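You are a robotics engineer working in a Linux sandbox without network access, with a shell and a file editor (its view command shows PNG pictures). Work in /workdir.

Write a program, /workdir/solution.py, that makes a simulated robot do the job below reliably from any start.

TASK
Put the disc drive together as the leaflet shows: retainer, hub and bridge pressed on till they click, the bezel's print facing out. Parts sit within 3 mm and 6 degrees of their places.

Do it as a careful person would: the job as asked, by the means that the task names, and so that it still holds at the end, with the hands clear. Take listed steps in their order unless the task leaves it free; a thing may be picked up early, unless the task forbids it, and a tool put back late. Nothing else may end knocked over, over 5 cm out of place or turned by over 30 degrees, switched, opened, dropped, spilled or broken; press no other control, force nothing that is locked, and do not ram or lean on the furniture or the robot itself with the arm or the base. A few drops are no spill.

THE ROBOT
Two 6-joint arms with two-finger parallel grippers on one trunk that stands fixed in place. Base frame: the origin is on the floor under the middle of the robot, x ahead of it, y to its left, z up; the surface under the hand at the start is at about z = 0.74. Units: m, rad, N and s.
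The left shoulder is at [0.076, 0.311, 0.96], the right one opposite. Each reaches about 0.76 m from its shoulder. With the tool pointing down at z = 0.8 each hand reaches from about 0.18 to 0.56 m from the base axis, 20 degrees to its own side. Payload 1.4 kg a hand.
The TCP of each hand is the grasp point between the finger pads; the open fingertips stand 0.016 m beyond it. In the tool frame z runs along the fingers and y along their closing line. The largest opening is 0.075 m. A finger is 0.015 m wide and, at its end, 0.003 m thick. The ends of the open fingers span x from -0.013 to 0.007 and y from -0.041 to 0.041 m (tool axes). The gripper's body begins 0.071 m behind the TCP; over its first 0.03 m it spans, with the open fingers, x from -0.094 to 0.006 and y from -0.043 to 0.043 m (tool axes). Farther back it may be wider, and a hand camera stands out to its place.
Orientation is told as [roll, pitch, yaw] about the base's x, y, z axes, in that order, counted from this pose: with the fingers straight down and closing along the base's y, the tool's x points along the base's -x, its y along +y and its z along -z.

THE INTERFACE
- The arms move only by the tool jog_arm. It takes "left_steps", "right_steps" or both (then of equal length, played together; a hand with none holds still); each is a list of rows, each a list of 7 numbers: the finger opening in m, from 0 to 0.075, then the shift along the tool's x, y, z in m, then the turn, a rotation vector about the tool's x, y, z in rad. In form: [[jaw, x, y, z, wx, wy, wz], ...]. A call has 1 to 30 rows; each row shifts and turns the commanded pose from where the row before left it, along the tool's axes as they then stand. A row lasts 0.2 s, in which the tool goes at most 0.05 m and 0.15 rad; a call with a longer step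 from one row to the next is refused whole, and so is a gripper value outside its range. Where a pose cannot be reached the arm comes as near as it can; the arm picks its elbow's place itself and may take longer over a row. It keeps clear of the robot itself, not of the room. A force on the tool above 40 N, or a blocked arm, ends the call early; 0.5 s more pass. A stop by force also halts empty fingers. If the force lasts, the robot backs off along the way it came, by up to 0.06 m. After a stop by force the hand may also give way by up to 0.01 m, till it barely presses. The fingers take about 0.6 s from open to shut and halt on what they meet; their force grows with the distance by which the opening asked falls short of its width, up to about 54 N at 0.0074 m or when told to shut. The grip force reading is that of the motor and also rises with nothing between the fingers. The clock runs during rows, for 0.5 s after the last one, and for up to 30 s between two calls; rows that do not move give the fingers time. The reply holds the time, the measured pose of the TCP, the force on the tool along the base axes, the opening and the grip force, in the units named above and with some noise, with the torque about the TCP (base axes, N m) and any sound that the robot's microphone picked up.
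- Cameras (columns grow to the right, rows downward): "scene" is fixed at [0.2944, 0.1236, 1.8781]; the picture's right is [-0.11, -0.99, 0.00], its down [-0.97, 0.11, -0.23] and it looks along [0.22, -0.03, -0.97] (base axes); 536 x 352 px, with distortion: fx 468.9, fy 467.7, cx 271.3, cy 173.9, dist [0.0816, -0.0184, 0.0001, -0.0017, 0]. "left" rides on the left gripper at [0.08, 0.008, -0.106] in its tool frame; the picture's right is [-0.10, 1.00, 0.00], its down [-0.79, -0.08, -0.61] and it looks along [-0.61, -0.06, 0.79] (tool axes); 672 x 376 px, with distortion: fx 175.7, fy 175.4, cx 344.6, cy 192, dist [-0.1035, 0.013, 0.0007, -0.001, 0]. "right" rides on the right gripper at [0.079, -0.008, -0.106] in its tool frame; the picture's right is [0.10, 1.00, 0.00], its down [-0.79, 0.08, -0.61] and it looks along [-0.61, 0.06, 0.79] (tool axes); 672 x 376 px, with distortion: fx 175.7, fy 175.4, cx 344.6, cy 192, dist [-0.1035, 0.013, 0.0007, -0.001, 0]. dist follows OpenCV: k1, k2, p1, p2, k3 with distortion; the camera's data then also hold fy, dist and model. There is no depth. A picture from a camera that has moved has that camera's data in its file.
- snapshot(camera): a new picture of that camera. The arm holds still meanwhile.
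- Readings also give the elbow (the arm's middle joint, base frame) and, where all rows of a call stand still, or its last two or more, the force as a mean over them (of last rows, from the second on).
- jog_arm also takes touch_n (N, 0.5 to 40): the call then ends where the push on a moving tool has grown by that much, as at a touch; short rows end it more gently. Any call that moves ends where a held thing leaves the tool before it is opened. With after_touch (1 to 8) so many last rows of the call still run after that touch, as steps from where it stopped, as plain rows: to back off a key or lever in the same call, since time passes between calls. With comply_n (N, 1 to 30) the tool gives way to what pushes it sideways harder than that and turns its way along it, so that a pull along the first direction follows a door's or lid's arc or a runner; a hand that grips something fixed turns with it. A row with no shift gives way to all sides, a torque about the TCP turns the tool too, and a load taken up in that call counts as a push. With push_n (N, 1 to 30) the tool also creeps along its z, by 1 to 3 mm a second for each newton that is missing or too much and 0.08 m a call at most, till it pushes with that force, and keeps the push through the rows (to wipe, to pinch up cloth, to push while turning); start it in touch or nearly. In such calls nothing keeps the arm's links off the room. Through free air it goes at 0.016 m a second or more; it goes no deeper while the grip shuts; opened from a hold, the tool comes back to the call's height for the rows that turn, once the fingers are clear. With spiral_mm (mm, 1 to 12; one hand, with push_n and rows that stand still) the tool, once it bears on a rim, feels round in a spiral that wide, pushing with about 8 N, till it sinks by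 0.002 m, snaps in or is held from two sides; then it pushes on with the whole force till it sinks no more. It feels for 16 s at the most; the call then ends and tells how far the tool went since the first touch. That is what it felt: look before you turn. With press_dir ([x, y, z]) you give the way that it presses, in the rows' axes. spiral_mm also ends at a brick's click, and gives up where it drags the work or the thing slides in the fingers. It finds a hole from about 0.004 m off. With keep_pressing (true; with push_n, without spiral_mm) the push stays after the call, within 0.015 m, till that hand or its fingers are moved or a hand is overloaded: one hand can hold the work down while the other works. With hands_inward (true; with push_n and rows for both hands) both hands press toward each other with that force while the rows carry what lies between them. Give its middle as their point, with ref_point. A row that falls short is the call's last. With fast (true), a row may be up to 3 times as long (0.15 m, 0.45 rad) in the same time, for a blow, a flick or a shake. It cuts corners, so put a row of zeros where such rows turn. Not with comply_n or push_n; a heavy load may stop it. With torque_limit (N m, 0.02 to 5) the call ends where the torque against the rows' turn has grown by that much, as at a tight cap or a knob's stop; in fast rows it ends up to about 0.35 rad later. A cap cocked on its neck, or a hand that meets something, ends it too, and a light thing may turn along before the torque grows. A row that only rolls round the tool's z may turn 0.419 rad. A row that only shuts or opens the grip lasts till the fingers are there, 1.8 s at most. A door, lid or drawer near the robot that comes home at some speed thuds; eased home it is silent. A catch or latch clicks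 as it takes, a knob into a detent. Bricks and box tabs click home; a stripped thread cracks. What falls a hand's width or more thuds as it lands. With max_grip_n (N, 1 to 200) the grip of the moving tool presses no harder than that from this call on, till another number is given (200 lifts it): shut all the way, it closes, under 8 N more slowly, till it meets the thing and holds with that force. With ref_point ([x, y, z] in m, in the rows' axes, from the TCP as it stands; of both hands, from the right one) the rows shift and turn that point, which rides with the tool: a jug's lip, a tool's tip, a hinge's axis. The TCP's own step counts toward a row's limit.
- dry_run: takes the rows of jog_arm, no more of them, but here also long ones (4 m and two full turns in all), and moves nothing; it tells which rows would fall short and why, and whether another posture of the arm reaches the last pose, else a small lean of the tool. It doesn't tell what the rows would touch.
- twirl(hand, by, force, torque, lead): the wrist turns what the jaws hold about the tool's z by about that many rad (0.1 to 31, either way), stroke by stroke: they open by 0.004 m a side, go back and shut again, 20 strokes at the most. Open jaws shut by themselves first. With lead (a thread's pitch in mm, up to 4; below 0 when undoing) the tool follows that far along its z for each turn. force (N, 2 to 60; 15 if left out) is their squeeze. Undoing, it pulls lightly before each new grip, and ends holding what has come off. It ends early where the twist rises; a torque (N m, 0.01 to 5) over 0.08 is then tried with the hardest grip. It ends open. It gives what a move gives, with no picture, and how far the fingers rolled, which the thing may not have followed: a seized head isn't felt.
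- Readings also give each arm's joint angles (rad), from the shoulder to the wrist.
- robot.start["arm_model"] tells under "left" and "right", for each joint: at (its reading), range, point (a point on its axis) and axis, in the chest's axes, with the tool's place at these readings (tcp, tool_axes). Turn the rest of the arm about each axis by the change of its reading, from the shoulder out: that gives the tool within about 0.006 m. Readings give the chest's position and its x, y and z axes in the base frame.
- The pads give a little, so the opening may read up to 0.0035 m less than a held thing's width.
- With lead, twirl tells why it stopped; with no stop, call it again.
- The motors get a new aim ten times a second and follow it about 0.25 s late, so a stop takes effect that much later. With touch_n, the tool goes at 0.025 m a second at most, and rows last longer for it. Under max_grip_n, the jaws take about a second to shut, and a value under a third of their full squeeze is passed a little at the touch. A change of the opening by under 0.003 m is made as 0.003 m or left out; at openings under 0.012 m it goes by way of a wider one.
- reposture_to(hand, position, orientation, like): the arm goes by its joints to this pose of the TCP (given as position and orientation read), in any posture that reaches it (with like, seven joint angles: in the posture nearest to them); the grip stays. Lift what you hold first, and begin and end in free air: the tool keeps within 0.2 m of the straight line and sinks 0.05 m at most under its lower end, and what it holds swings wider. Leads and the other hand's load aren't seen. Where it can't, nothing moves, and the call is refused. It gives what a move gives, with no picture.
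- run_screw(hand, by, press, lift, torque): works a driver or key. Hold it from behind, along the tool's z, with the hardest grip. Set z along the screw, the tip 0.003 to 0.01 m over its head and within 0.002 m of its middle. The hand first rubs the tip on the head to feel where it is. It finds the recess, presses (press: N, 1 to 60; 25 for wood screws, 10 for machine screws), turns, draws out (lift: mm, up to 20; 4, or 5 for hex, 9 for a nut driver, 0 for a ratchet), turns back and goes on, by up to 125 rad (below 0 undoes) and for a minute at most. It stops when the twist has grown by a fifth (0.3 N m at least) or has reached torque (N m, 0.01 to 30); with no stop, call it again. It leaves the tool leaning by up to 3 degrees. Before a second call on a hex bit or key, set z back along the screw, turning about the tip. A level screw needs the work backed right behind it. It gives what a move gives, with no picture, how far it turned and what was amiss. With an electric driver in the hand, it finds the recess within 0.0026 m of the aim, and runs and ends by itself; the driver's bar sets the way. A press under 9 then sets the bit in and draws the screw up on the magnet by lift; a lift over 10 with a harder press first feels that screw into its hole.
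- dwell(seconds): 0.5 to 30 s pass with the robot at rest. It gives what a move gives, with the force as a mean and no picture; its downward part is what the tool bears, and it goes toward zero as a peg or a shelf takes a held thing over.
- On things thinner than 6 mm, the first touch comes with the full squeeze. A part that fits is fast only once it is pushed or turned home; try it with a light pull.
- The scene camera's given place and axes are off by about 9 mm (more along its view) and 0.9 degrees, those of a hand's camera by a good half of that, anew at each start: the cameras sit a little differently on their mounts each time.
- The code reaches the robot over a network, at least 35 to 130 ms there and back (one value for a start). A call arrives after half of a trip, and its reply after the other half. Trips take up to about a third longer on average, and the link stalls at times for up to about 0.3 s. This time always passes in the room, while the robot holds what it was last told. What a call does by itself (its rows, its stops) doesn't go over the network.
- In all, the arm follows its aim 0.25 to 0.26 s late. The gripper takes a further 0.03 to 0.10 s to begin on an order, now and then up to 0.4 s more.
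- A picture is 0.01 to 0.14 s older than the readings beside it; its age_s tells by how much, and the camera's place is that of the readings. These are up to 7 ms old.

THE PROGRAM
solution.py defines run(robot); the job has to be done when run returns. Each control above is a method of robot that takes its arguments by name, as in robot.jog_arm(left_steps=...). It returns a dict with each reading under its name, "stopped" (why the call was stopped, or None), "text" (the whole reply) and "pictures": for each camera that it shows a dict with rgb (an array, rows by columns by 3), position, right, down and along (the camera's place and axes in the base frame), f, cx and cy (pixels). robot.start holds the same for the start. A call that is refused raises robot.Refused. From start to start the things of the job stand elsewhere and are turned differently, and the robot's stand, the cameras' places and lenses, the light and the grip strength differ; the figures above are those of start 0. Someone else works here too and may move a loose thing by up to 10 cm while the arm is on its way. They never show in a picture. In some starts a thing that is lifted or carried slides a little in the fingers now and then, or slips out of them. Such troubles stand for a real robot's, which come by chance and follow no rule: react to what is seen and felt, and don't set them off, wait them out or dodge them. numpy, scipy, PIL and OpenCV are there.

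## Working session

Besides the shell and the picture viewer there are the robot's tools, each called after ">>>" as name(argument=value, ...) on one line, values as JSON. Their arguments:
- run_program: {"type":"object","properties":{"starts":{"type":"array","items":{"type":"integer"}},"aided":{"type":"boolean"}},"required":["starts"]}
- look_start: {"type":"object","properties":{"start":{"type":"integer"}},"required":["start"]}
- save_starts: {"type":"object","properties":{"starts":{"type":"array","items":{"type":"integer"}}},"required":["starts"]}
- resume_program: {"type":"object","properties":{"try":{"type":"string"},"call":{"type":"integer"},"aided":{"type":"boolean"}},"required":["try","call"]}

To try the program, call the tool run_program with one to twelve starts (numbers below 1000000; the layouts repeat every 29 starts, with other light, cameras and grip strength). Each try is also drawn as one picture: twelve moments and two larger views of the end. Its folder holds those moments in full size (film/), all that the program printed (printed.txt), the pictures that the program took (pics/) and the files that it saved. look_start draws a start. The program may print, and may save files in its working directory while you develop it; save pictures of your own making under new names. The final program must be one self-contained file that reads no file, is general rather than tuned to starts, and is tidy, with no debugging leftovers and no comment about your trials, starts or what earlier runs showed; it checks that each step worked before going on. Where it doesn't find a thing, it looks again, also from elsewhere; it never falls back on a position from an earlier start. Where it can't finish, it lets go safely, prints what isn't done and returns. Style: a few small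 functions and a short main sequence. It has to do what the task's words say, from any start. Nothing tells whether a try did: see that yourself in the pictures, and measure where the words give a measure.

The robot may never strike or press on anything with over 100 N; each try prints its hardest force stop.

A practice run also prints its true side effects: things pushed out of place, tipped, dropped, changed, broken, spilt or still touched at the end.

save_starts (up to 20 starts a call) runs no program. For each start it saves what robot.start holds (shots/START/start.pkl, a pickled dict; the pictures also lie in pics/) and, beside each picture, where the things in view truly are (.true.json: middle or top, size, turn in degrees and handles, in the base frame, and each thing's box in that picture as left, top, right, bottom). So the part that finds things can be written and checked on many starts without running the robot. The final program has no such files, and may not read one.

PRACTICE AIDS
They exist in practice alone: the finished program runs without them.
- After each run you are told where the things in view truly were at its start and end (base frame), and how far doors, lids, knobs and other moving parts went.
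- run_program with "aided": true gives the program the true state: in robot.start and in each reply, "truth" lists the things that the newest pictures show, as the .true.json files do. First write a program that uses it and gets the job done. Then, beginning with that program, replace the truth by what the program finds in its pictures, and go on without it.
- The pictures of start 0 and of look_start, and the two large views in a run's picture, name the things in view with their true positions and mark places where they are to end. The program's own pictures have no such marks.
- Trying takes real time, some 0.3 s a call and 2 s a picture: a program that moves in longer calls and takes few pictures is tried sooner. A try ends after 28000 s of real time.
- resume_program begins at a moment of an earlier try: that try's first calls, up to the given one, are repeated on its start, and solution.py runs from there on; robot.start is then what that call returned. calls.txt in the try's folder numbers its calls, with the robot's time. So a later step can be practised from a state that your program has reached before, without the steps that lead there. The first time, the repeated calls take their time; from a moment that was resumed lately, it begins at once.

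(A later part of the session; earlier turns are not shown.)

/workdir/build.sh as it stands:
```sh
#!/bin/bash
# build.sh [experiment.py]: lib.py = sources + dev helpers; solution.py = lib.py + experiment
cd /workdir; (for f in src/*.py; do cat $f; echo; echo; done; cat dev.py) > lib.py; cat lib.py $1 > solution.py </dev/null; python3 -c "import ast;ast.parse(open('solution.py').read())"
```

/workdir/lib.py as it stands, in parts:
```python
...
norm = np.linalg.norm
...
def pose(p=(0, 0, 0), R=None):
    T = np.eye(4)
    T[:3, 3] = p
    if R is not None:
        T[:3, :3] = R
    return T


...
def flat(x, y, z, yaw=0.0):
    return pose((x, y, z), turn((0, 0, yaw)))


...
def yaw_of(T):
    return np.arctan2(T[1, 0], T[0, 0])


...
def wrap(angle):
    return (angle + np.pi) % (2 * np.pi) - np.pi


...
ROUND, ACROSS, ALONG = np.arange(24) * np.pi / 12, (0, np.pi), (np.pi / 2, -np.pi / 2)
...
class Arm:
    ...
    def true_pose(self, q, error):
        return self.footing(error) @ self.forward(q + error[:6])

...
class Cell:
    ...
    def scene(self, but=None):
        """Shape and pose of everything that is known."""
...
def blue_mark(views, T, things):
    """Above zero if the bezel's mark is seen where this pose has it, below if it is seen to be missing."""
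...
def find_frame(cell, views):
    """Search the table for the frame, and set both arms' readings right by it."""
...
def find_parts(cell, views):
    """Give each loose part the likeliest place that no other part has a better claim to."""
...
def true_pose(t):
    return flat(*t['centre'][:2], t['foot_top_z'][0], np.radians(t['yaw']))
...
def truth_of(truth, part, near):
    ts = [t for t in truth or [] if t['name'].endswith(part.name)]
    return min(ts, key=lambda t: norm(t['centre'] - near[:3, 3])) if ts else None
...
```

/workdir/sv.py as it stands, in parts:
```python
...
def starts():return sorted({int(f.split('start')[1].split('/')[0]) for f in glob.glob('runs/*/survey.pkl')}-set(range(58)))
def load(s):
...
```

```bash
cd /workdir; cat src/g_plan.py src/h_move.py src/i_handle.py
```

```text
# ---------------------------------------------------------------- choosing grasps and places

PITCHES = -np.arange(19) / 20
BENCH = flat(0.345, 0, TABLE, -np.pi / 2)  # here both hands reach the frame with their fingers upright


@dataclass(eq=False)
class Grasp:
    arm: Arm
    hold: Hold
    tool: np.ndarray  # the tool's pose in the part's axes
    opening: float
    lean: float
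    cost: float


def hold_pose(hold, yaw, pitch, lean=0):
    """Tool pose and opening with the lowest corner of the fingertips at the hold's height and the pads around it."""
    x = (8 * min(1, -pitch / 0.5) - 1.5) * MM
    tool = up((5.3 * MM - x) * np.sin(-pitch)) @ pose(R=turn((0, pitch, 0)) @ DOWN) @ pose((-x, 0, -TIP[2]))
    opening = min((hold.width + hold.gape) * MM, WIDE)
    slope = pose((0, 2 * MM * np.sin(lean), (opening / 2 + 3 * MM) * abs(np.sin(lean))), turn((lean, 0, 0)))
    return flat(*np.array(hold.point) * MM, yaw) @ slope @ tool, opening


def strain(arm, tools):
    """How awkward each tool pose is: near the joints' limits, the trunk or the table."""
    q = arm.solve(tools)
    margin = np.minimum(arm.margin(q), arm.margin(arm.solve(up(0.03) @ tools)))
    camera, rail = (tools @ [0.085, 0, -0.112, 1]).T, (tools @ [-0.08, 0, -0.085, 1]).T
    excess = [0.15 - margin, (1.2 - q[:, ELBOW]) / 2, 6 * (0.75 - q[:, ELBOW]), q[:, ELBOW] - 2.45,
              10 * (0.21 - np.minimum(camera[0], rail[0])), 10 * (TABLE + 0.035 - camera[2])]
    cost = 4 * np.maximum(excess, 0).sum(0) + 0.15 * abs(q[:, 5])
    return np.where((margin > 0.02) & (camera[2] > TABLE + 0.015), cost, np.inf)


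def crowding(relief, arm, tool, opening, floor=0):
    """How near the hand comes to things, leaving out what is well below some floor."""
    points = np.maximum(apply(tool, hand_points(opening, arm.mirror)), (-1, -1, floor))
    near = np.exp(-relief.clearance(points) / 0.004)
    return 3 * near.max() + 30 * near.mean()


def grasps(cell, part, holds, pitches):
    """The ways to take a part, the best first."""
    relief, rim, found = cell.relief(but=part), gap_to(cell.table.rim), []
    for hold, arm in itertools.product(holds, cell.arms):
        ways = np.array(list(itertools.product(hold.yaws, pitches, hold.leans if pitches is PITCHES else [0])))
        tools, openings = zip(*(hold_pose(hold, *way) for way in ways))
        costs = strain(arm, part.pose @ tools) + 1.5 * norm(ways[:, 1:] * [1, 2], axis=1) + 0.5 * (hold is not holds[0])
        costs += cell.whim * (cell.rng.random(len(costs)) + cell.rng.random()) / 2
        for i in np.flatnonzero(np.isfinite(costs)):
            tool = part.pose @ tools[i]
            tips = apply(tool, TIP + np.outer((-0.5, 0.5), (0, openings[i], 0)))
            cost = costs[i] + crowding(relief, arm, tool, openings[i]) + 0.3 * np.exp(-rim[cell_of(tips)] / 0.006).sum()
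            found.append(Grasp(arm, hold, tools[i], openings[i], ways[i, 2], cost))
    return sorted(found, key=lambda grasp: grasp.cost)


def seats(part):
    """The poses in the frame's axes in which a part may end."""
    return np.array([flat(*np.array(part.seat) * MM, yaw) for yaw in (ACROSS[:part.turns] or ROUND)])


def seating_costs(relief, frame, part, arm, tool):
    """How awkward each seat is for a hand that holds the part like this."""
    tools = frame @ seats(part) @ tool
    floor, opening = apply(tools[0], TIP)[2] + 12 * MM, (part.holds[0].width + 10) * MM
    tight = np.array([crowding(relief, arm, tool, opening, floor) for tool in tools])
    return 2 * strain(arm, tools) + 2 * (tight - tight.min())


def plan_seating(cell, part):
    """Cost, grasp and seat of the best way to carry a part straight to its seat with the fingers nearly upright."""
    relief, plans = cell.relief(but=part), [(np.inf, None, None)]
    for pitch in PITCHES[:5]:
        found = grasps(cell, part, part.holds[:1], [pitch])
        for arm in cell.arms:
            for grasp in [g for g in found if g.arm is arm][:2 if part.turns else 1]:
                costs = seating_costs(relief, cell.frame.pose, part, arm, grasp.tool)
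                plans.append((grasp.cost + costs.min(), grasp, seats(part)[costs.argmin()]))
    return min(plans, key=lambda plan: plan[0])


def free_places(cell, part):
    """Poses on the table with room around them, and how unhandy each is for seating the part later."""
    draws = cell.rng.uniform([0.26, -0.4, -np.pi], [0.55, 0.4, np.pi], (6000, 3))
    places, relief = np.array([flat(x, y, TABLE, yaw) for x, y, yaw in draws]), Relief([*cell.scene(), (FRAME, BENCH)])
    room = np.minimum(cell.table.room(), relief.gaps[..., 0])
    room = np.array([room[cell_of(apply(place, part.shape.skin[:300]))].min() for place in places])
    places, room, handy = places[room > 0.008], room[room > 0.008], np.inf
    for arm, yaw in itertools.product(cell.arms, part.holds[0].yaws[::1 if part.turns else 4]):
        tool = hold_pose(part.holds[0], yaw, 0)[0]
        handy = np.minimum(handy, strain(arm, places @ tool) + seating_costs(relief, BENCH, part, arm, tool).min())
    return places, np.minimum(handy, 4 + 10 * abs(places[:, 1, 3])) + 8 * np.exp(-room / 0.01)


def best_place(relief, arm, tool, places, costs):
    """Cost and pose of the best of some places to put a part that is held like this."""
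    costs = costs + strain(arm, places @ tool)
    options = [(costs[i] + crowding(relief, arm, places[i] @ tool, 0.05), places[i]) for i in np.argsort(costs)[:12]]
    return min(options, key=lambda option: option[0], default=(np.inf, None))


def plan_shift(cell, part, places, costs):
    """The best grasp for carrying a part to one of the places."""
    found, relief = grasps(cell, part, part.holds, PITCHES), cell.relief(but=part)
    plans = [(g.cost + best_place(relief, g.arm, g.tool, places, costs)[0], g) for g in found[:8] + found[8:240:6]]
    cost, grasp = min(plans, key=lambda plan: plan[0], default=(np.inf, None))
    if not np.isfinite(cost):
        raise Trouble(f'the {part.name} is out of reach')
    log('SHIFT', part.name, grasp.arm.side, grasp.hold.point, 'tilt', np.pi - tilt_of(grasp.tool), 'lean', grasp.lean, 'cost', grasp.cost, cost - grasp.cost, 'elbow', grasp.arm.solve(part.pose @ grasp.tool)[2], part.pose[:2, 3])  # DEV
    return grasp


def in_the_way(cell, part, grasp):
    """The loose parts that the hand would touch."""
    hand = apply(part.pose @ grasp.tool, hand_points(grasp.opening, grasp.arm.mirror))
    return [other for other in cell.loose()
            if other is not part and Relief([(other.shape, other.pose)]).clearance(hand).min() < 2 * MM]
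# ---------------------------------------------------------------- careful moves

SAFE, HIGH = TABLE + 0.08, TABLE + 0.165


def raised(arm, tool, height):
    """A pose above the tool's with the fingertips at that height, drawn back and leant as far as the reach needs."""
    tip = apply(tool, TIP)
    out = unit((tip - arm.pivots[0]) * [1, 1, 0])
    top = np.r_[tip[:2], height]
    ways = sorted(itertools.product(np.arange(0, 0.2, 0.005), np.arange(0, 0.5, 0.05)), key=lambda w: w[0] + 0.3 * w[1])
    for back, lean in ways:
        T = pose(top - back * out, turn(lean * np.cross(out, (0, 0, 1)))) @ pose(-tip) @ tool
        if arm.margin(arm.solve(T)) > 0.04:
            return T
    raise Trouble('out of reach')


def rise(arm, height=SAFE):
    now = apply(arm.tool, TIP)[2]
    if now < height - 0.01:
        arm.glide(raised(arm, arm.tool, min(now + 0.028, height)), raised(arm, arm.tool, height))


def go_over(cell, arm, tool, height=SAFE):
    """Send the other hand aside and go above a pose, high enough to clear what lies on the way."""
    for other in cell.arms:
        if other is not arm:
            park(other)
    relief, load = cell.relief(but=arm.held), hand_points(0.05, arm.mirror)
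    if arm.held:
        load = np.r_[load, apply(arm.held.in_hand, arm.held.shape.points[::5])]
    for level in np.arange(height, max(height, HIGH) + 0.01, 0.02):
        start = raised(arm, arm.tool, max(level, apply(arm.tool, TIP)[2]))
        path = np.linspace(arm.solve(start), arm.solve(raised(arm, tool, level)), 20)
        if min(relief.clearance(apply(arm.true_pose(q, arm.error), load)).min() for q in path) > 0.02:
            break
    rise(arm, level)
    arm.travel(raised(arm, tool, level))


def park(arm):
    aside = flat(0.26, 0.42 * arm.mirror, HIGH + 0.02, 0.3 * arm.mirror) @ pose(R=DOWN)
    if norm(arm.tool[:3, 3] - aside[:3, 3]) > 0.05:
        rise(arm, HIGH)
        arm.travel(aside)


def line_up(arm, measure, tolerance, span, hover=0.0):
    """Bring the tool to where a turn of the shoulder alone lowers it onto the measured goal; returns how far."""
    for attempt in range(16):
        way = arm.solve(measure()) - arm.q
        J = arm.jacobian(arm.q)
        way = arm.share(way, (abs(way) < 2 * LEAST_STEP) & [True, False, True, False, False, False])
        height, gap = -J[2, SHOULDER] * way[SHOULDER], -J[2] @ way
        way[SHOULDER] = 0
        off = J @ way
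        level = abs(height - hover) < max(3 * MM, -J[2, SHOULDER] * LEAST_STEP[SHOULDER])
        log('  line_up', attempt, 'height', height * 1e3, 'off', off * 1e3)  # DEV
        if level and norm(off[:2]) + span * abs(off[5]) < tolerance * (1 + attempt / 8):
            return height
        if gap < hover - 4.5 * MM:
            way, height, level = 0 * way, gap, False
        way[SHOULDER] = 0 if level else (hover - height) / J[2, SHOULDER]
        arm.follow([arm.q + way * (abs(way) >= LEAST_STEP)])
    raise Trouble('the hand does not settle')


def sink(arm, depth):
    """Lower the tool by the shoulder alone, the wrist ready to give way; returns how far it fell short."""
    start, way = arm.q, np.zeros(6)
    drop = -arm.jacobian(start)[2]
    way[SHOULDER] = depth / drop[SHOULDER]
    signs = [0, 1, 0, -0.4, 0, 0]
    aim = np.where(signs, arm.aim_for(start + way, signs), arm.ease())
    arm.play([aim - way * t for t in (0.75, 0.5, 0.25, 0, 0)])
    short = depth - drop @ (arm.q - start)
    log('  sink', depth * 1e3, 'short', short * 1e3, (arm.q - start) * 1e3)  # DEV
    return short


def touch_down(arm, height):
    """Sink until something bears the hand."""
    for depth in (height + 6 * MM, 8 * MM, 8 * MM):
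        if sink(arm, depth) > 4.5 * MM:
            return
    raise Trouble('the hand met nothing')


def press(arm, force):
    """Push straight down with about that force."""
    way = -force * arm.jacobian(arm.q)[2] / STIFFNESS
    aim = arm.aim_for(arm.q + way, np.sign(way) * [0, 1, 1, 0, 0, 0])
    start = arm.q  # DEV
    with contextlib.suppress(Trouble):
        arm.play([*np.linspace(arm.ease(), aim, 6)[1:], aim, aim])
    log('  press', force, arm.force, arm.jacobian(arm.q) @ (arm.q - start) * 1e3, arm.clicks)  # DEV
    arm.play([(arm.aim + arm.ease()) / 2, arm.ease()])
# ---------------------------------------------------------------- taking, seating and putting down

def tip_height(arm):
    """The height of the fingertips' lowest corner."""
    half = arm.width / 2 + 1.5 * MM
    return apply(arm.tool, list(itertools.product((-6.9 * MM, 5.3 * MM), (-half, half), TIP[2:])))[:, 2].min()


def squared(in_hand, grasp):
    """What the closing pads make of a part's pose in the hand."""
    closing = in_hand[:3, :3] @ unit(grasp.tool[:3, 1] * [1, 1, 0])
    axis = np.cross(closing, (0, 1, 0))
    middle = apply(in_hand, np.add(grasp.hold.point, (0, 0, 14 if grasp.lean else 5)) * MM)
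    return pose(middle * [1, 0, 1], turn(unit(axis) * np.arcsin(norm(axis)))) @ pose(-middle) @ in_hand


class Target:
    """Follows the point where a part is to be held. A picture tells its bearing, a touch its height."""

    def __init__(self, cell, part, grasp):
        self.cell, self.part, self.grasp = cell, part, grasp
        self.point, self.eye = np.array(grasp.hold.point) * MM, None
        self.cov = np.zeros((3, 3))

    def learn(self, miss, noise, yaw):
        gain = self.cov @ np.linalg.inv(self.cov + noise)
        self.part.pose = flat(*apply(self.part.pose, self.point) + gain @ miss, yaw) @ pose(-self.point)
        self.cov = self.cov - gain @ self.cov

    def sight(self, height=0.0):
        """Take a picture; returns the tool's goal, that much higher."""
        part, view = self.part, self.cell.look(self.grasp.arm)
        eye = view.pose[:3, 3]
        drift = 6 if self.eye is None else 0.025 * norm(eye - self.eye) / MM
        self.cov, self.eye = self.cov + np.diag(np.hypot(0.4, [drift, drift, drift / 3]) * MM) ** 2, eye
        middle = np.r_[self.point[:2], part.shape.hulls[0][:, 2].max()]
        ray = unit(middle - apply(inv(part.pose), eye))
        B = part.spread(1.2 + drift, 1.2 + drift, 0.008, 0.015 + drift / 200)
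        B[:3, :3] -= drift * MM * np.outer(ray, ray)
        T, quality, _ = locate(view, part.shape, part.pose, B, self.cell.scene(but=part), tries=3)
        log('  spot', part.name, quality, unstep(inv(part.pose) @ T) * 1e3, 'z', (part.pose[2, 3] - TABLE) * 1e3, tilted(view, part))  # DEV
        if quality < 0.22:
            raise Trouble(f'the {part.name} is not where it was')
        ray = unit(apply(T, middle) - eye)
        self.learn(apply(T - part.pose, middle), (0.4 * MM) ** 2 * np.eye(3) + 0.01 * np.outer(ray, ray), yaw_of(T))
        return up(height) @ part.pose @ self.grasp.tool

    def touch(self):
        miss = tip_height(self.grasp.arm) - apply(self.part.pose, self.point)[2]
        log('  touched', miss * 1e3, 'z', (self.part.pose[2, 3] + miss - TABLE) * 1e3, 'r', norm((self.grasp.arm.tool[:3, 3] - self.grasp.arm.pivots[0])[:2]), np.sqrt(np.diag(self.cov)) * 1e3)  # DEV
        if abs(miss) > 8.5 * MM:
            raise Trouble(f'the fingers land on the {self.part.name}')
        self.learn(np.array([0, 0, miss]), np.diag([1, 1, 0.1 * MM]) ** 2, yaw_of(self.part.pose))


def reach_for(cell, part, grasp):
    """Bring the open fingers around a part."""
    arm, target = grasp.arm, Target(cell, part, grasp)
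    clear = part.shape.corners[:, 2].max() - target.point[2] + 10 * MM
    arm.jaw = grasp.opening
    go_over(cell, arm, part.pose @ grasp.tool, max(SAFE, apply(part.pose, target.point)[2] + clear + 0.04))
    arm.glide(target.sight(clear), pace=0.02)
    line_up(arm, lambda: target.sight(clear), 3 * MM, 0.03)
    arm.glide(part.pose @ grasp.tool @ up(-8 * MM))
    if not grasp.hold.rests:
        line_up(arm, target.sight, 1.5 * MM, 0.02)
        return
    for attempt in range(4):
        touch_down(arm, line_up(arm, target.sight, 1.2 * MM, 0.02, hover=7 * MM))
        target.touch()
        off = apply(inv(arm.tool) @ target.sight(), TIP) - TIP
        log('  around', off * 1e3)  # DEV
        if norm(off * [1, 0.6, 1]) < (2.7 + 0.7 * attempt + 2 * bool(part.turns)) * MM:
            return
    raise Trouble(f'the fingers do not get around the {part.name}')


def take(cell, part, grasp):
    arm = grasp.arm
    reach_for(cell, part, grasp)
    part.gripped = part.in_hand = squared(inv(arm.tool) @ part.pose, grasp)
    arm.grip(0, max_grip_n=45 if part.turns or part.clicks else 25)
    log('  gripped', arm.width * 1e3, grasp.hold.width, 'at', part.in_hand[:3, 3] * 1e3)  # DEV
    if not -4 < arm.width / MM - grasp.hold.width < 3 + 15 * abs(grasp.lean):
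        raise Trouble('the fingers missed the ' + part.name)
    arm.held, arm.held_width = part, arm.width
    if grasp.lean:
        rise(arm)
        T = locate(cell.look(arm), part.shape, arm.tool @ part.gripped, np.diag([0.002, 0.002, 0.002, 0.15, 0.05, 0.05]), tries=6)[0]
        log('  leaning', unstep(inv(arm.tool @ part.gripped) @ T) * 1e3, arm.width * 1e3)  # DEV
        part.gripped = part.in_hand = inv(arm.tool) @ T


def check_hold(cell, arm, view):
    """Measure where the part sits between the fingers."""
    part = arm.held
    if arm.width < 4 * MM:
        raise Trouble(f'the {part.name} slipped out')
    snug = part.spread(2, 0.3, 0.02, 0.02) if part.turns else part.spread(1.5, 0.01, 1e-4, 0)
    slid = adjoint(inv(part.gripped)) @ np.diag([1.5 * MM, 0.5 * MM, 6 * MM, 0.01, 0.1 if part.turns else 0.01, 0.01])
    (T, score), (elsewhere, rival) = (examine(view, part.shape, arm.tool @ part.gripped, B, cell.scene(but=part), 2)
                                      for B in (snug, slid))
    if rival > 1.4 * score + 0.03:
        log('  SLID', score, rival, unstep(inv(arm.tool @ part.gripped) @ elsewhere) * 1e3)  # DEV
        T, part.gripped = elsewhere, inv(arm.tool) @ elsewhere
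    T1 = T  # DEV
    T = on_hole(view, T, part.hole)
    log('  hold', score, unstep(inv(arm.tool @ part.gripped) @ T) * 1e3, 'hole', (inv(arm.tool) @ T - inv(arm.tool) @ T1)[:2, 3] * 1e3, versus(cell, view, part, T))  # DEV
    part.in_hand = inv(arm.tool) @ T


def seat_part(cell, arm, seat):
    """Thread the held part onto its seat. Where it lands on top instead, that tells its distance from the camera."""
    part, clicks = arm.held, arm.clicks
    entry = lambda height=0: cell.frame.pose @ seat @ up(part.depth * MM + height) @ inv(part.in_hand)
    sunk = lambda: (entry() - arm.tool)[2, 3]

    def measure():
        view = cell.look(arm, track=True)
        if not view.quality:
            raise Trouble('the frame is out of sight')
        check_hold(cell, arm, view)
        return entry()

    go_over(cell, arm, entry(), max(SAFE, apply(entry(0.03), TIP)[2]))
    arm.glide(up(7 * MM) @ measure())
    felt = part.in_hand[2, 3]
    for attempt in range(10):
        aside = pose(np.r_[cell.rng.normal(0, 0.7 * MM, 2), 0] * (attempt > 2))
        tolerance, span = (0.6 * MM, part.radius) if part.turns else (0.4 * MM, 0)
        height = line_up(arm, lambda: aside @ measure(), tolerance, span, hover=5 * MM)
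        if sink(arm, height + 7 * MM) > 3 * MM:
            sink(arm, 8 * MM)
        cell.jostle()
        measure()
        log(' SUNK', attempt, sunk() * 1e3, unstep(inv(cell.frame.pose @ seat) @ arm.tool @ part.in_hand) * 1e3)  # DEV
        if sunk() > 3 * MM:
            return push_home(arm, measure, clicks)
        ray = (part.in_hand - arm.mount)[:3, 3]
        amended = pose(ray * sunk() / (arm.tool[2, :3] @ ray)) @ part.in_hand
        if sunk() < -4.5 * MM or abs(amended[2, 3] - felt) > 7 * MM:
            break
        part.gripped = part.in_hand = amended
    raise Trouble(f'the {part.name} does not go on')


def push_home(arm, measure, clicks):
    """Slide the held part down to its stop and press it there; measure() gives the tool's pose at the entry."""
    part = arm.held
    left = lambda: (arm.tool - measure())[2, 3] + part.depth * MM
    for _ in range(3):
        home = up(-part.depth * MM) @ measure()
        if (arm.tool - home)[2, 3] < (5 if part.clicks else 3) * MM:
            break
        arm.glide(home, pace=0.005)
    for force in (10, 16, 23, 29) if part.clicks else (3,):
        press(arm, force)
        if arm.clicks > clicks:
            break
    log(' HOME', arm.clicks - clicks, left() * 1e3)  # DEV
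    if arm.clicks == clicks and abs(left()) > (3.5 if part.holds[0].rests else 5.5) * MM:
        raise Trouble(f'the {part.name} does not go home')


def let_go(cell, arm, by):
    cell.scene()
    arm.held = None
    arm.grip(min(arm.width + by, 0.075))
    rise(arm, max(SAFE, apply(arm.tool, TIP)[2] + 0.04))


def put_down(cell, arm, places, costs):
    part = arm.held
    cost, place = best_place(cell.relief(but=part), arm, inv(part.in_hand), places, costs)
    if not np.isfinite(cost):
        raise Trouble(f'there is no room for the {part.name}')
    log('  PUT', cost, place[:2, 3])  # DEV
    go_over(cell, arm, place @ inv(part.in_hand), max(SAFE, apply(place @ inv(part.in_hand), TIP)[2] + 0.06))
    check_hold(cell, arm, cell.look(arm))
    tool = place @ inv(part.in_hand)
    arm.glide(up(8 * MM) @ tool)
    touch_down(arm, (arm.tool - tool)[2, 3])
    let_go(cell, arm, 16 * MM)
    part.pose = flat(*part.pose[:2, 3], TABLE, yaw_of(part.pose))
```

```bash
cd /workdir; cat src/j_find.py src/k_job.py dev.py; cat sv.py an3.py
```

```text
# ---------------------------------------------------------------- finding the parts

LOOKOUTS = np.array([(0.36, 0.08, 0, -0.4), (0.6, 0.09, -0.7, -0.35), (0.48, 0.19, -0.2, -0.2),
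                     (0.62, 0.3, -0.6, 0), (0.36, 0.3, 0, 0)])  # x, y, pitch and yaw of the left hand


def edge_directions(seen):
    """Each cell's edge direction as a double angle, saturating with the contrast."""
    gx, gy = np.gradient(np.sqrt(seen), axis=(0, 1))
    xx, yy, xy = (gx * gx).sum(2), (gy * gy).sum(2), (gx * gy).sum(2)
    return np.dstack([xx - yy, 2 * xy]) / (xx + yy + 0.02 ** 2)[..., None]


def templates(corners, yaw):
    """Filters for the edge directions and for the inside of a convex outline."""
    size = int(norm(corners[:, :2], axis=1).max() / GRAIN) + 4
    outline = cv2.convexHull(np.int32(16 * (apply(flat(0, 0, 0, yaw), corners)[:, 1::-1] / GRAIN + size)))
    mask = cv2.fillConvexPoly(np.zeros((2 * size + 1,) * 2, np.float32), outline, 1, shift=4)
    slope = np.dstack(np.gradient(cv2.GaussianBlur(mask, (0, 0), 0.7))).reshape(-1, 2)
    edge = ((slope @ [1, 1j]) ** 2 * rarity(unit(slope), norm(slope, axis=1))).reshape(mask.shape)
    return edge.real / abs(edge).sum(), edge.imag / abs(edge).sum(), mask / mask.sum()


def candidates(views, part, things, count, allowed=1):
    """The poses at which the outline and colour of a part's main solid match the pictures best."""
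    corners, paint, yaws = part.shape.hulls[0], part.shape.solids[0][3], np.arange(0, np.pi, 0.05) if part.turns else [0]
    layers = [from_above(view, corners[:, 2].max(), things) for view in views]
    features = blend(layers, lambda seen: np.dstack([edge_directions(seen), likeness(seen, paint, 0.12)]), 0.1)
    scores = []
    for yaw in yaws:
        a, b, colour = (cv2.filter2D(features[..., i], -1, kernel, borderType=cv2.BORDER_CONSTANT)
                        for i, kernel in enumerate(templates(corners, yaw)))
        scores.append((a + b) * (0.1 + colour) * allowed)
    best, which = np.max(scores, 0), np.argmax(scores, 0)
    for _ in range(count):
        at = np.unravel_index(best.argmax(), best.shape)
        candidates.score = best[at]  # DEV
        yield flat(*CELLS[at], yaws[which[at]])
        cv2.circle(best, (int(at[1]), int(at[0])), int(abs(corners).max() / GRAIN / 2) + 3, 0, -1)


def rate(views, part, guess, things):
    """How surely a part lies near a guess, going by all pictures, and its pose there."""
    fits = []
    for view in views:
        weight = resemblance(view, part.shape, guess, things)[1]
        if weight > 0.15:
            T, score = examine(view, part.shape, guess, part.spread(2.5, 0.01, 1e-4, 0.02), things)
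            fits.append((weight, score, unstep(inv(guess) @ T)))
    if not fits:
        return 0.0, guess
    weights, scores, ways = map(np.array, zip(*fits))
    way = np.average(ways, axis=0, weights=weights * scores ** 2 + 1e-9)
    return weights @ scores / (weights.sum() + 0.2), guess @ step(way * [1, 1, 0, 0, 0, 1])


def blue_mark(views, T, things):
    """Above zero if the bezel's mark is seen where this pose has it, below if it is seen to be missing."""
    z, x = np.mgrid[3:20, 36:61]
    votes = 0.0
    for view in views:
        eye = apply(inv(T), view.pose[:3, 3]) - [0.048, 0, 0.011]
        seen, sight = view.colours(apply(inv(view.pose) @ T, np.dstack([x, 0 * x - 5, z]) * MM), view.among(things))
        size = -eye[1] / (eye @ eye)
        if sight.mean() > 0.9 and size > 0:
            blue = cv2.blur(np.log((seen[..., 2] + 0.05) / (seen[..., :2].max(2) + 0.05)), (7, 3)).max()
            blue_mark.seen.append((round(size, 1), round(float(blue), 2)))  # DEV
            votes += size ** 2 * np.clip(blue - 0.07, -0.08, 0.12)
    return votes


blue_mark.seen = []  # DEV


def find_frame(cell, views):
    """Search the table for the frame, and set both arms' readings right by it."""
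    frame, fits = cell.frame, []
    guesses = [guess @ flat(0, 0, 0, yaw) for guess in candidates(views, frame, [], 3) for yaw in ACROSS]
    for guess in guesses + [frame.pose] * (frame.pose is not None):
        mounted = [(part.shape, guess @ part.in_frame) for part in cell.parts if part.in_frame is not None]
        for view in sorted(views, key=lambda view: resemblance(view, FRAME, guess, [])[1])[-4:]:
            fits.append((*locate(view, FRAME, guess, spread(8, 8, 0.05, 0.06), mounted, tries=3)[:2], view))
    T, quality, best = max(fits, key=lambda fit: fit[1])
    log('FRAME', [round(fit[1] * 100) for fit in fits])  # DEV
    if quality < 0.42:
        raise Trouble('the frame is not to be seen')
    frame.pose = T
    cell.frame_moved(30)
    cell.track(best, T)
    for view in views:
        if view is not best:
            view.quality = cell.track(view)
    for view in views:
        view.pose = view.arm.true_pose(view.q, view.arm.error) @ view.arm.mount


def covers(part, T):
    """Whether a place lies within a part's outline."""
    return part.pose is not None and (abs(inv(part.pose) @ T)[:2, 3] < part.shape.corners.max(0)[:2] + 4 * MM).all()


def find_parts(cell, views):
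    """Give each loose part the likeliest place that no other part has a better claim to."""
    loose, claims = cell.unmounted(), []
    for part in loose:
        part.pose = None
    things = cell.scene()
    cell.table = Table(views, things)
    for part in {part.name: part for part in loose}.values():
        for guess in candidates(views, part, things, 8, 1 - cv2.erode(cell.table.taken, disc(0.02))):
            ways = ACROSS if part.turns == 1 else [0]
            claims += [(*rate(views, part, guess @ flat(0, 0, 0, yaw), things), part.name) for yaw in ways]
    for score, T, name in sorted(claims, key=lambda claim: -claim[0]):
        part = next((part for part in loose if part.name == name and part.pose is None), None)
        if part and score > 0.12 and not any(covers(other, T) for other in loose):
            part.pose = T
            part.score = score  # DEV
    for left, right in itertools.combinations(cell.loose(), 2):
        if left.name == right.name and left.pose[1, 3] < right.pose[1, 3]:
            left.pose, right.pose = right.pose, left.pose
    for part in cell.loose():
        if part.shape is BEZEL:
            ways = [part.pose @ flat(0, 0, 0, yaw) for yaw in ACROSS]
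            part.pose = max(ways, key=lambda T: blue_mark(views, T, cell.scene(but=part)))


def survey(cell):
    """Look over the table with both hands; after a setback, from other places."""
    views = []
    for arm in cell.arms:
        for x, y, pitch, yaw in LOOKOUTS - min(cell.whim, 1) * cell.rng.uniform(0, [0.05, 0.05, 0.1, 0.2], LOOKOUTS.shape):
            tips = flat(x, y * arm.mirror, HIGH, yaw * arm.mirror)
            go_over(cell, arm, tips @ pose(R=turn((0, pitch, 0)) @ DOWN) @ pose(-TIP), HIGH)
            if np.isscalar(arm.gain):
                arm.gain = white_balance(cell.look(arm))
            views.append(cell.look(arm))
    find_frame(cell, views)
    find_parts(cell, views)
    surveyed(cell, views)  # DEV
# ---------------------------------------------------------------- the job

def shift(cell, part):
    """Carry the frame to the bench or a part to a handy place; what is in the hand's way goes first."""
    places = (np.array([BENCH]), np.zeros(1)) if part is cell.frame else free_places(cell, part)
    grasp = plan_shift(cell, part, *places)
    for part in in_the_way(cell, part, grasp)[:1]:
        places = free_places(cell, part)
        grasp = plan_shift(cell, part, *places)
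    take(cell, part, grasp)
    put_down(cell, grasp.arm, *places)
    if part is cell.frame:
        cell.frame_moved(6)
        if not cell.look(grasp.arm, track=True).quality:
            raise Trouble('the frame is not where it was put')


def on_bench(part):
    return (abs(apply(inv(BENCH) @ part.pose, part.shape.points)[:, :2]) < [0.095, 0.127]).all(1).any()


def mount(cell, part):
    """Bring the frame and the part within easy reach if they are not, then seat the part."""
    shifts = 0
    for _ in range(20):
        off = unstep(inv(BENCH) @ cell.frame.pose)
        if norm(off[:2]) > 0.03 or abs(off[5]) > 0.2:
            shift(cell, next(filter(on_bench, cell.loose()), cell.frame))
            continue
        cost, grasp, seat = plan_seating(cell, part)
        if cost > 2 + cell.whim + shifts:
            shift(cell, part)
            shifts += 1
            continue
        log('PART', part.name, cost, grasp.arm.side, np.pi - tilt_of(grasp.tool))  # DEV
        take(cell, part, grasp)
        seat_part(cell, grasp.arm, seat)
        let_go(cell, grasp.arm, 10 * MM)
        return check_seat(cell, grasp.arm, part, seat)
    raise Trouble(f'the {part.name} cannot be brought to its seat')


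def check_seat(cell, arm, part, seat):
    """A part counts as mounted once it is seen on its seat with the hand off."""
    cell.jostle()
    view = cell.look(arm, track=True)
    goal = cell.frame.pose @ seat
    T, score = examine(view, part.shape, goal, part.spread(1.5, 0.5, 0.02, 0.02), cell.scene(but=part))
    log('DONE', part.name, view.quality, score, unstep(inv(goal) @ T) * 1e3, versus(cell, view, part, goal))  # DEV
    if score < 0.08 or norm((T - goal)[:3, 3]) > (3.5 if view.quality else 7) * MM:
        raise Trouble(f'the {part.name} is not on its seat')
    part.in_frame = seat


def recover(cell):
    """Put down what is still held, and get both hands open and up."""
    for arm in cell.arms:
        if arm.held and arm.width > 4 * MM:
            with contextlib.suppress(Trouble):
                put_down(cell, arm, *free_places(cell, arm.held))
        if arm.held or apply(arm.tool, TIP)[2] < SAFE - 0.01:
            let_go(cell, arm, 16 * MM * (arm.jaw == 0))


def persist(cell, part):
    """Mount a part. After a setback, look afresh and try it a little differently."""
    for setbacks in range(8):
        cell.whim = min(0.5 * setbacks, 2)
        try:
            log('STEP', part.name, setbacks)  # DEV
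            if setbacks or part.pose is None:
                recover(cell)
                survey(cell)
            for other in cell.unmounted():
                if other.pose is None and (other is part or not setbacks and part is cell.parts[0]):
                    raise Trouble(f'the {other.name} is not to be seen')
            if part.in_frame is None:
                mount(cell, part)
            return True
        except Trouble as trouble:
            log('TROUBLE', trouble, [f.name for f in traceback.extract_tb(trouble.__traceback__)])  # DEV
            print(f'{part.name}: {trouble}')
    return False


def run(robot):
    cell = Cell(robot, robot.start)
    for part in cell.parts:
        if not persist(cell, part):
            print('Not done:', ', '.join(part.name for part in cell.unmounted()))
            break
    with contextlib.suppress(Trouble):
        recover(cell)
        for arm in cell.arms:
            park(arm)
import pickle, time, os, traceback
np.set_printoptions(precision=2, suppress=True, linewidth=200)
def log(*a):
    with open('log.txt', 'a') as f:
        print(*[round(float(x), 3) if isinstance(x, (float, np.floating)) else x for x in a], file=f)
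def overlay(view, z=2, crop=None, g=0.6, at=None):
    im = cv2.resize((255 * (view.rgb[..., ::-1] / 255.) ** g).astype(np.uint8), None, fx=z, fy=z, interpolation=cv2.INTER_CUBIC)
    dbgs = [d for d in getattr(view, 'shown', []) if d]
    for d in dbgs:
        for p, l in zip(d['uv'], d['l']):
            cv2.circle(im, tuple((((p + .5) * z - .5) * 16).round().astype(int)), 12, (0, 255, 0) if l > 0.3 else (0, 0, 255), -1, cv2.LINE_AA, 4)
    if crop:
        if at is None:
            uv = dbgs[-1]['uv']; at = (uv.min(0) + uv.max(0)) / 2
        im = cv2.getRectSubPix(im, crop, tuple(float(round(a * z)) + .5 for a in at))
    return np.ascontiguousarray(im[::-1, ::-1])
def true_pose(t):
    return flat(*t['centre'][:2], t['foot_top_z'][0], np.radians(t['yaw']))
REC = []; TRUTH = {}; CALLS = [0]
PLAYS = []
def heard(arm, reply, aims):
    PLAYS.append((arm.side, np.array(aims), arm.q, arm.force, arm.width, len(REC))); CALLS[0] += 1
    CALLS[0] += 1; TRUTH['clock'] = reply['clock']
    odd = [l for l in reply['text'].split('\n') if not l.startswith(('left', 'right', 'chest', 'clock', 'stops so'))]
    if odd or reply['stopped']: log('  !!', reply['clock'], reply['stopped'], odd)
def record(cell, arm, view):
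    CALLS[0] += 1
    for t in view.truth or []:
        if t['name'] == 'drive frame': TRUTH['frame'] = t
    view.n = len(REC)
    REC.append(dict(side=arm.side, q=arm.q, pose=view.pose, width=arm.width, mount=arm.mount, truth=view.truth, tf=TRUTH.get('frame'), quality=view.quality, error=arm.error,
                    parts=[(p.pose, p.in_frame, p.in_hand if arm.held is p else None) for p in [cell.frame] + cell.parts]))
    log('    look', view.n, 'call', CALLS[0], 't', TRUTH.get('clock'), arm.side, 'q', view.quality, 'odd', round(getattr(view, 'odd', 0)), 'slack', (unstep(arm.slack) * 1e3).round(1))
def truth_of(truth, part, near):
    ts = [t for t in truth or [] if t['name'].endswith(part.name)]
    return min(ts, key=lambda t: norm(t['centre'] - near[:3, 3])) if ts else None
def versus(cell, view, part, T):
    t = truth_of(view.truth, part, T)
    if not t or 'frame' not in TRUTH: return ''
    mine = apply(inv(cell.frame.pose) @ T, (0, 0, t['size'][2] / 2)); true = apply(inv(true_pose(TRUTH['frame'])), t['centre'])
    return f"err {((mine - true) * 1e3).round(1)} true-seat {((true - [0, 0, t['size'][2] / 2]) * 1e3 - part.seat).round(1)} tilt {t['tilt']}"
def tilted(view, part):
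    t = truth_of(view.truth, part, part.pose)
    return f"tilt {t['tilt']}" if t else ''
def surveyed(cell, views):
    log('SURVEY', [round(float(v.quality), 2) for v in views], *[f"{p.name[:3]} {getattr(p, 'score', 0):.2f} {p.pose[0, 3]:.3f},{p.pose[1, 3]:.3f},{np.degrees(yaw_of(p.pose)):.0f};" for p in [cell.frame] + cell.loose()])
def recorded(main):
    def run(robot):
        try: main(robot)
        finally: pickle.dump(REC, open('rec.pkl', 'wb')); pickle.dump(PLAYS, open('plays.pkl', 'wb'))
    return run
run = recorded(run)
"""replay of recorded surveys"""
from lib import *
import lib,glob
from plot import grid
lib.log=lambda *a:None
class Fake:
    def snapshot(s,camera): return dict(pictures={camera:s.o['picture']},truth=s.o['truth'],text='')
def starts():return sorted({int(f.split('start')[1].split('/')[0]) for f in glob.glob('runs/*/survey.pkl')}-set(range(58)))
def load(s):
    st,out=pickle.load(open(sorted(glob.glob(f'runs/*_start{s}/survey.pkl'))[-1],'rb'));f=Fake();c=Cell(f,st);views=[];truth={}
    for o in out:
        for t in o['truth']:truth[t['name'],tuple(np.round(t['centre'],2))]=t
    for a in c.arms:
        mine=[o for o in out if o['side']==a.side]
        for i,o in enumerate(mine[-1:]+mine[::-1] if s<70 else mine):
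            f.o=o;a.q=o['q'];a.width=o['width'];v=c.look(a)
            if i:views.append(v)
            else:a.gain=white_balance(v)
    return c,views,list(truth.values())
def show(im):
    im=np.nan_to_num(im)
    if im.ndim==2:im=np.dstack([im]*3)
    return np.ascontiguousarray((np.clip(im,0,1)*255).astype(np.uint8)[::-1,::-1,::-1])
from sv import *
import sys
for s in range(58+int(sys.argv[1]),70,2):
    c,V,tr=load(s);G=true_pose(tr[0]);t0=time.time();line=[]
    out=[];lib.log=lambda *a:out.append(a)
    find_frame(c,V);t1=time.time()
    try:find_parts(c,V)
    except Trouble as e:print(e)
    for p in [c.frame]+c.parts:
        t=truth_of(tr,p,p.pose)
        if not t:line.append(p.name+'?');continue
        line.append(f"{p.name[:3]} {getattr(p,'score',0)*100:.0f}:{norm((true_pose(t)-p.pose)[:2,3])*1e3:.0f}"+(f",{np.degrees(wrap(yaw_of(p.pose)-np.radians(t['yaw']))):.0f}" if p.turns else ''))
    print(s,round(t1-t0),round(time.time()-t1),*line,flush=True)
    print('   ',[int(100*max(out[0][1][i:i+4])) for i in range(0,24,4)],end=' ')
    for y in ACROSS:
        blue_mark.seen=[];print(round(blue_mark(V,p.pose@flat(0,0,0,y),c.scene(but=p)),2),' '.join(f'{a}:{b}' for a,b in blue_mark.seen),end=' | ')
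    print()
    pickle.dump(([p.pose for p in [c.frame]+c.parts],c.table.taken,c.table.rim),open(f'v/found{s%29}.pkl','wb'))
```

```bash
cd /workdir; cat > an3.py <<'E'
from sv import *
import sys
S=starts()
todo=S[int(sys.argv[1])::2] if len(sys.argv)==2 else list(map(int,sys.argv[2:]))
for s in todo:
    c,V,tr=load(s);t0=time.time();line=[]
    out=[];lib.log=lambda *a:out.append(a)
    try:find_frame(c,V)
    except Trouble as e:print(s,e);continue
    t1=time.time()
    try:find_parts(c,V)
    except Trouble as e:print(e)
    for p in [c.frame]+c.parts:
        if p.pose is None:line.append(p.name+' MISSING');continue
        t=truth_of(tr,p,p.pose)
        if not t:line.append(p.name+'?');continue
        d=norm((true_pose(t)-p.pose)[:2,3])*1e3
        line.append(f"{p.name[:3]} {getattr(p,'score',0)*100:.0f}:{d:.0f}"+(f",{np.degrees(wrap(yaw_of(p.pose)-np.radians(t['yaw']))):.0f}" if p.turns else '')+('!!!' if d>15 else ''))
    print(s,s%29,round(t1-t0),round(time.time()-t1),*line,flush=True)
    print('   ',[int(100*max(out[0][1][i:i+4]))//100 for i in range(0,24,4)],sum(v.quality>0 for v in V),end=' ')
    if p.pose is not None:
      for y in ACROSS:
        blue_mark.seen=[];print(round(blue_mark(V,p.pose@flat(0,0,0,y),c.scene(but=p)),2),end=' | ')
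    print()
    pickle.dump(([p.pose for p in [c.frame]+c.parts],c.table.taken,c.table.rim),open(f'v/found{s}.pkl','wb'))
E
./build.sh; export OMP_NUM_THREADS=1; (python3 an3.py 0 > v/an0.txt 2>&1 &) ; timeout 560 python3 an3.py 1 > v/an1.txt 2>&1; sleep 10; cat v/an0.txt v/an1.txt
```

```text
58 0 17 53 fra 0:2,0 blu 36:2 blu 34:2 ora 33:2 ora 33:2 whi 60:3 yel 45:3 gre 63:3 ret 47:1 dec 37:3,1 hub 45:1 bri 65:2,1 cla 72:4 bez 46:2,0
    [43, 64, 26, 22, 14, 20] 9 0.0 | -1.53 | 
60 2 20 60 fra 0:3,0 blu 33:3 blu 33:3 ora 32:2 ora 32:2 whi 56:3 yel 47:2 gre 55:3 ret 52:1 dec 40:3,0 hub 43:2 bri 52:1,-179 cla 64:3 bez 44:2,0
    [48, 66, 19, 23, 28, 28] 9 1.34 | 0.0 | 
62 4 21 65 fra 0:6,1 blu 30:4 blu 27:7 ora 35:8 ora 29:4 whi 61:7 yel 44:6 gre 51:4 ret 47:5 dec 40:7,1 hub 25:7 bri 63:8,180 cla 59:5 bez 40:7,0
    [41, 71, 27, 23, 32, 29] 9 0.75 | -0.16 | 
64 6 20 57 fra 0:1,-1 blu 36:1 blu 35:1 ora 37:1 ora 31:1 whi 58:3 yel 31:4 gre 60:1 ret 51:1 dec 37:3,0 hub 34:1 bri 60:2,180 cla 66:3 bez 45:0,-0
    [45, 65, 17, 28, 20, 22] 9 2.14 | 0.0 | 
66 8 20 56 fra 0:2,0 blu 34:1 blu 33:1 ora 31:2 ora 27:0 whi 58:2 yel 28:0 gre 50:1 ret 21:2 dec 27:1,-0 hub 40:0 bri 52:2,-0 cla 57:2 bez 35:2,-0
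    [42, 63, 23, 22, 17, 16] 9 2.04 | 0.0 | 
68 10 18 53 fra 0:5,-0 blu 34:5 blu 34:4 ora 35:4 ora 33:6 whi 62:3 yel 32:2 gre 56:3 ret 40:2 dec 39:4,-0 hub 31:4 bri 59:4,-180 cla 66:4 bez 40:5,-0
    [45, 70, 30, 27, 19, 18] 9 2.27 | 0.0 | 
70 12 14 45 fra 0:1,-0 blu 35:1 blu 32:2 ora 36:1 ora 30:2 whi 59:2 yel 39:3 gre 67:2 ret 51:1 dec 38:1,0 hub 46:1 bri 59:2,0 cla 63:1 bez 59:2,-0
59 1 19 57 fra 0:2,-0 blu 34:3 blu 34:2 ora 34:2 ora 34:0 whi 58:2 yel 43:2 gre 46:3 ret 51:1 dec 40:4,-1 hub 41:2 bri 57:2,179 cla 61:0 bez 42:3,0
    [43, 63, 18, 21, 23, 21] 9 1.94 | 0.0 | 
61 3 19 58 fra 0:2,-0 blu 34:2 blu 32:1 ora 32:2 ora 30:1 whi 54:1 yel 37:2 gre 60:2 ret 49:2 dec 45:3,-0 hub 44:1 bri 65:1,0 cla 59:1 bez 43:0,-0
    [68, 45, 32, 18, 29, 24] 9 0.0 | -1.01 | 
63 5 19 64 fra 0:2,-1 blu 37:1 blu 32:2 ora 35:1 ora 34:2 whi 58:2 yel 31:2 gre 56:3 ret 32:2 dec 37:3,-0 hub 32:2 bri 64:2,180 cla 60:4 bez 53:1,0
    [40, 73, 33, 23, 24, 17] 9 0.0 | -0.47 | 
65 7 22 59 fra 0:6,0 blu 36:3 blu 34:5 ora 35:5 ora 32:4 whi 64:5 yel 40:5 gre 51:4 ret 50:5 dec 41:6,0 hub 38:6 bri 64:6,-180 cla 67:4 bez 47:7,0
    [45, 70, 28, 27, 23, 18] 9 0.0 | -0.8 | 
67 9 19 57 fra 0:4,-0 blu 37:4 blu 34:5 ora 35:4 ora 35:5 whi 63:5 yel 47:3 gre 65:4 ret 48:4 dec 41:2,1 hub 36:3 bri 63:3,180 cla 63:3 bez 63:5,0
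    [51, 68, 23, 20, 25, 21] 9 0.3 | -0.17 | 
69 11 18 52 fra 0:2,0 blu 30:2 blu 29:1 ora 32:2 ora 26:1 whi 58:2 yel 23:4 gre 50:1 ret 28:2 dec 35:3,-0 hub 32:2 bri 62:3,-0 cla 60:2 bez 39:4,1
    [42, 62, 23, 24, 32, 27] 9 1.93 | 0.0 | 
71 13 13 47 fra 0:3,0 blu 38:4 blu 38:5 ora 37:5 ora 34:4 whi 59:4 yel 30:4 gre 63:3 ret 52:4 dec 45:3,-0 hub 37:4 bri 69:4,-180 cla 66:3 bez 36:3,-0
```

```bash
cd /workdir; export OMP_NUM_THREADS=1; pkill -f an3.py; (python3 an3.py x 136 111 73 75 77 79 81 83 85 > v/an0.txt 2>&1 &) ; timeout 570 python3 an3.py x 74 76 78 80 82 84 86 > v/an1.txt 2>&1; cat v/an0.txt v/an1.txt
```

```text
136 20 14 43 fra 0:3,0 blu 35:2 blu 35:1 ora 36:2 ora 31:2 whi 64:3 yel 42:3 gre 60:3 ret 44:3 dec 42:4,1 hub 38:1 bri 69:3,-180 cla 68:2 bez 33:894,-108!!!
    [46, 67, 30, 22, 31, 35] 9 0.0 | -0.28 | 
111 24 16 48 fra 0:2,0 blu 33:1 blu 32:2 ora 33:3 ora 33:1 whi 57:1 yel 28:1 gre 49:2 ret 51:2 dec 35:3,1 hub 34:3 bri 57:3,-180 cla 68:5 bez 21:127,90!!!
    [43, 63, 17, 24, 16, 15] 9 0.0 | -1.5 | 
73 15 15 48 fra 0:4,-1 blu 36:5 blu 32:6 ora 34:6 ora 30:5 whi 61:5 yel 29:7 gre 48:6 ret 38:6 dec 50:6,-1 hub 46:5 bri 59:3,-0 cla 60:3 bez 44:2,-0
    [47, 74, 17, 22, 21, 29] 9 1.67 | 0.0 | 
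75 17 15 48 fra 0:3,0 blu 36:2 blu 35:2 ora 36:2 ora 34:1 whi 58:1 yel 46:2 gre 64:1 ret 49:3 dec 46:3,-0 hub 43:2 bri 60:2,-180 cla 66:0 bez 32:807,68!!!
    [48, 65, 15, 19, 30, 25] 9 0.0 | -0.23 | 
77 19 14 49 fra 0:1,1 blu 37:3 blu 32:2 ora 34:3 ora 32:1 whi 58:0 yel 28:2 gre 64:1 ret 38:2 dec 48:2,0 hub 44:3 bri 63:1,-180 cla 55:1 bez 44:2,1
    [40, 72, 23, 33, 28, 24] 9 2.15 | 0.0 | 
79 21 17 50 fra 0:2,-0 blu 38:3 blu 36:3 ora 36:3 ora 33:3 whi 66:2 yel 43:2 gre 51:3 ret 48:3 dec 44:1,0 hub 34:3 bri 63:2,-0 cla 59:3 bez 43:1,1
    [46, 65, 28, 28, 25, 18] 9 1.89 | 0.0 | 
81 23 18 52 fra 0:3,-0 blu 30:4 blu 28:3 ora 29:1 ora 23:4 whi 56:3 yel 31:3 gre 60:3 ret 39:3 dec 39:5,-0 hub 30:6 bri 62:3,179 cla 60:3 bez 41:3,-0
74 16 13 45 fra 0:2,-0 blu 30:1 blu 25:1 ora 32:2 ora 31:2 whi 58:1 yel 45:2 gre 45:2 ret 36:1 dec 40:2,-0 hub 34:1 bri 61:1,180 cla 64:1 bez 39:2,-0
    [49, 69, 18, 23, 22, 21] 9 2.26 | 0.0 | 
76 18 17 50 fra 0:4,-1 blu 29:3 blu 27:5 ora 30:3 ora 29:2 whi 53:2 yel 43:1 gre 60:2 ret 41:2 dec 34:5,-0 hub 42:2 bri 59:2,180 cla 56:2 bez 48:2,-0
    [46, 64, 31, 24, 30, 28] 8 0.2 | -0.26 | 
78 20 15 47 fra 0:2,0 blu 35:1 blu 32:1 ora 34:2 ora 30:1 whi 60:2 yel 41:2 gre 60:2 ret 41:3 dec 39:3,1 hub 35:1 bri 67:3,-180 cla 69:2 bez 35:690,162!!!
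    [47, 62, 24, 25, 28, 28] 9 0.0 | -0.73 | 
80 22 16 48 fra 0:4,-1 blu 32:5 blu 32:5 ora 32:5 ora 32:5 whi 57:3 yel 24:2 gre 55:4 ret 44:3 dec 41:4,0 hub 35:4 bri 64:3,-1 cla 51:1 bez 51:4,-0
    [38, 37, 47, 67, 18, 22] 9 0.51 | -0.66 | 
82 24 14 51 fra 0:1,0 blu 36:2 blu 34:2 ora 35:3 ora 33:2 whi 58:1 yel 29:1 gre 49:2 ret 51:2 dec 39:1,1 hub 41:3 bri 59:2,180 cla 71:3 bez 21:269,87!!!
    [48, 67, 21, 24, 24, 33] 9 0.0 | -1.25 | 
84 26 16 51 fra 0:2,0 blu 34:4 blu 31:3 ora 32:4 ora 26:2 whi 62:2 yel 41:2 gre 54:1 ret 38:1 dec 38:4,-0 hub 43:2 bri 59:3,-0 cla 64:2 bez 37:0,1
    [50, 66, 22, 20, 30, 31] 9 1.98 | 0.0 | 
86 28 17 52 fra 0:2,0 blu 39:2 blu 36:1 ora 35:3 ora 31:2 whi 62:2 yel 26:3 gre 55:2 ret 52:2 dec 40:3,-1 hub 36:4 bri 56:1,179 cla 59:2 bez 52:1,-1
    [46, 65, 29, 28, 21, 21] 9 1.23 | -0.41 | 
```

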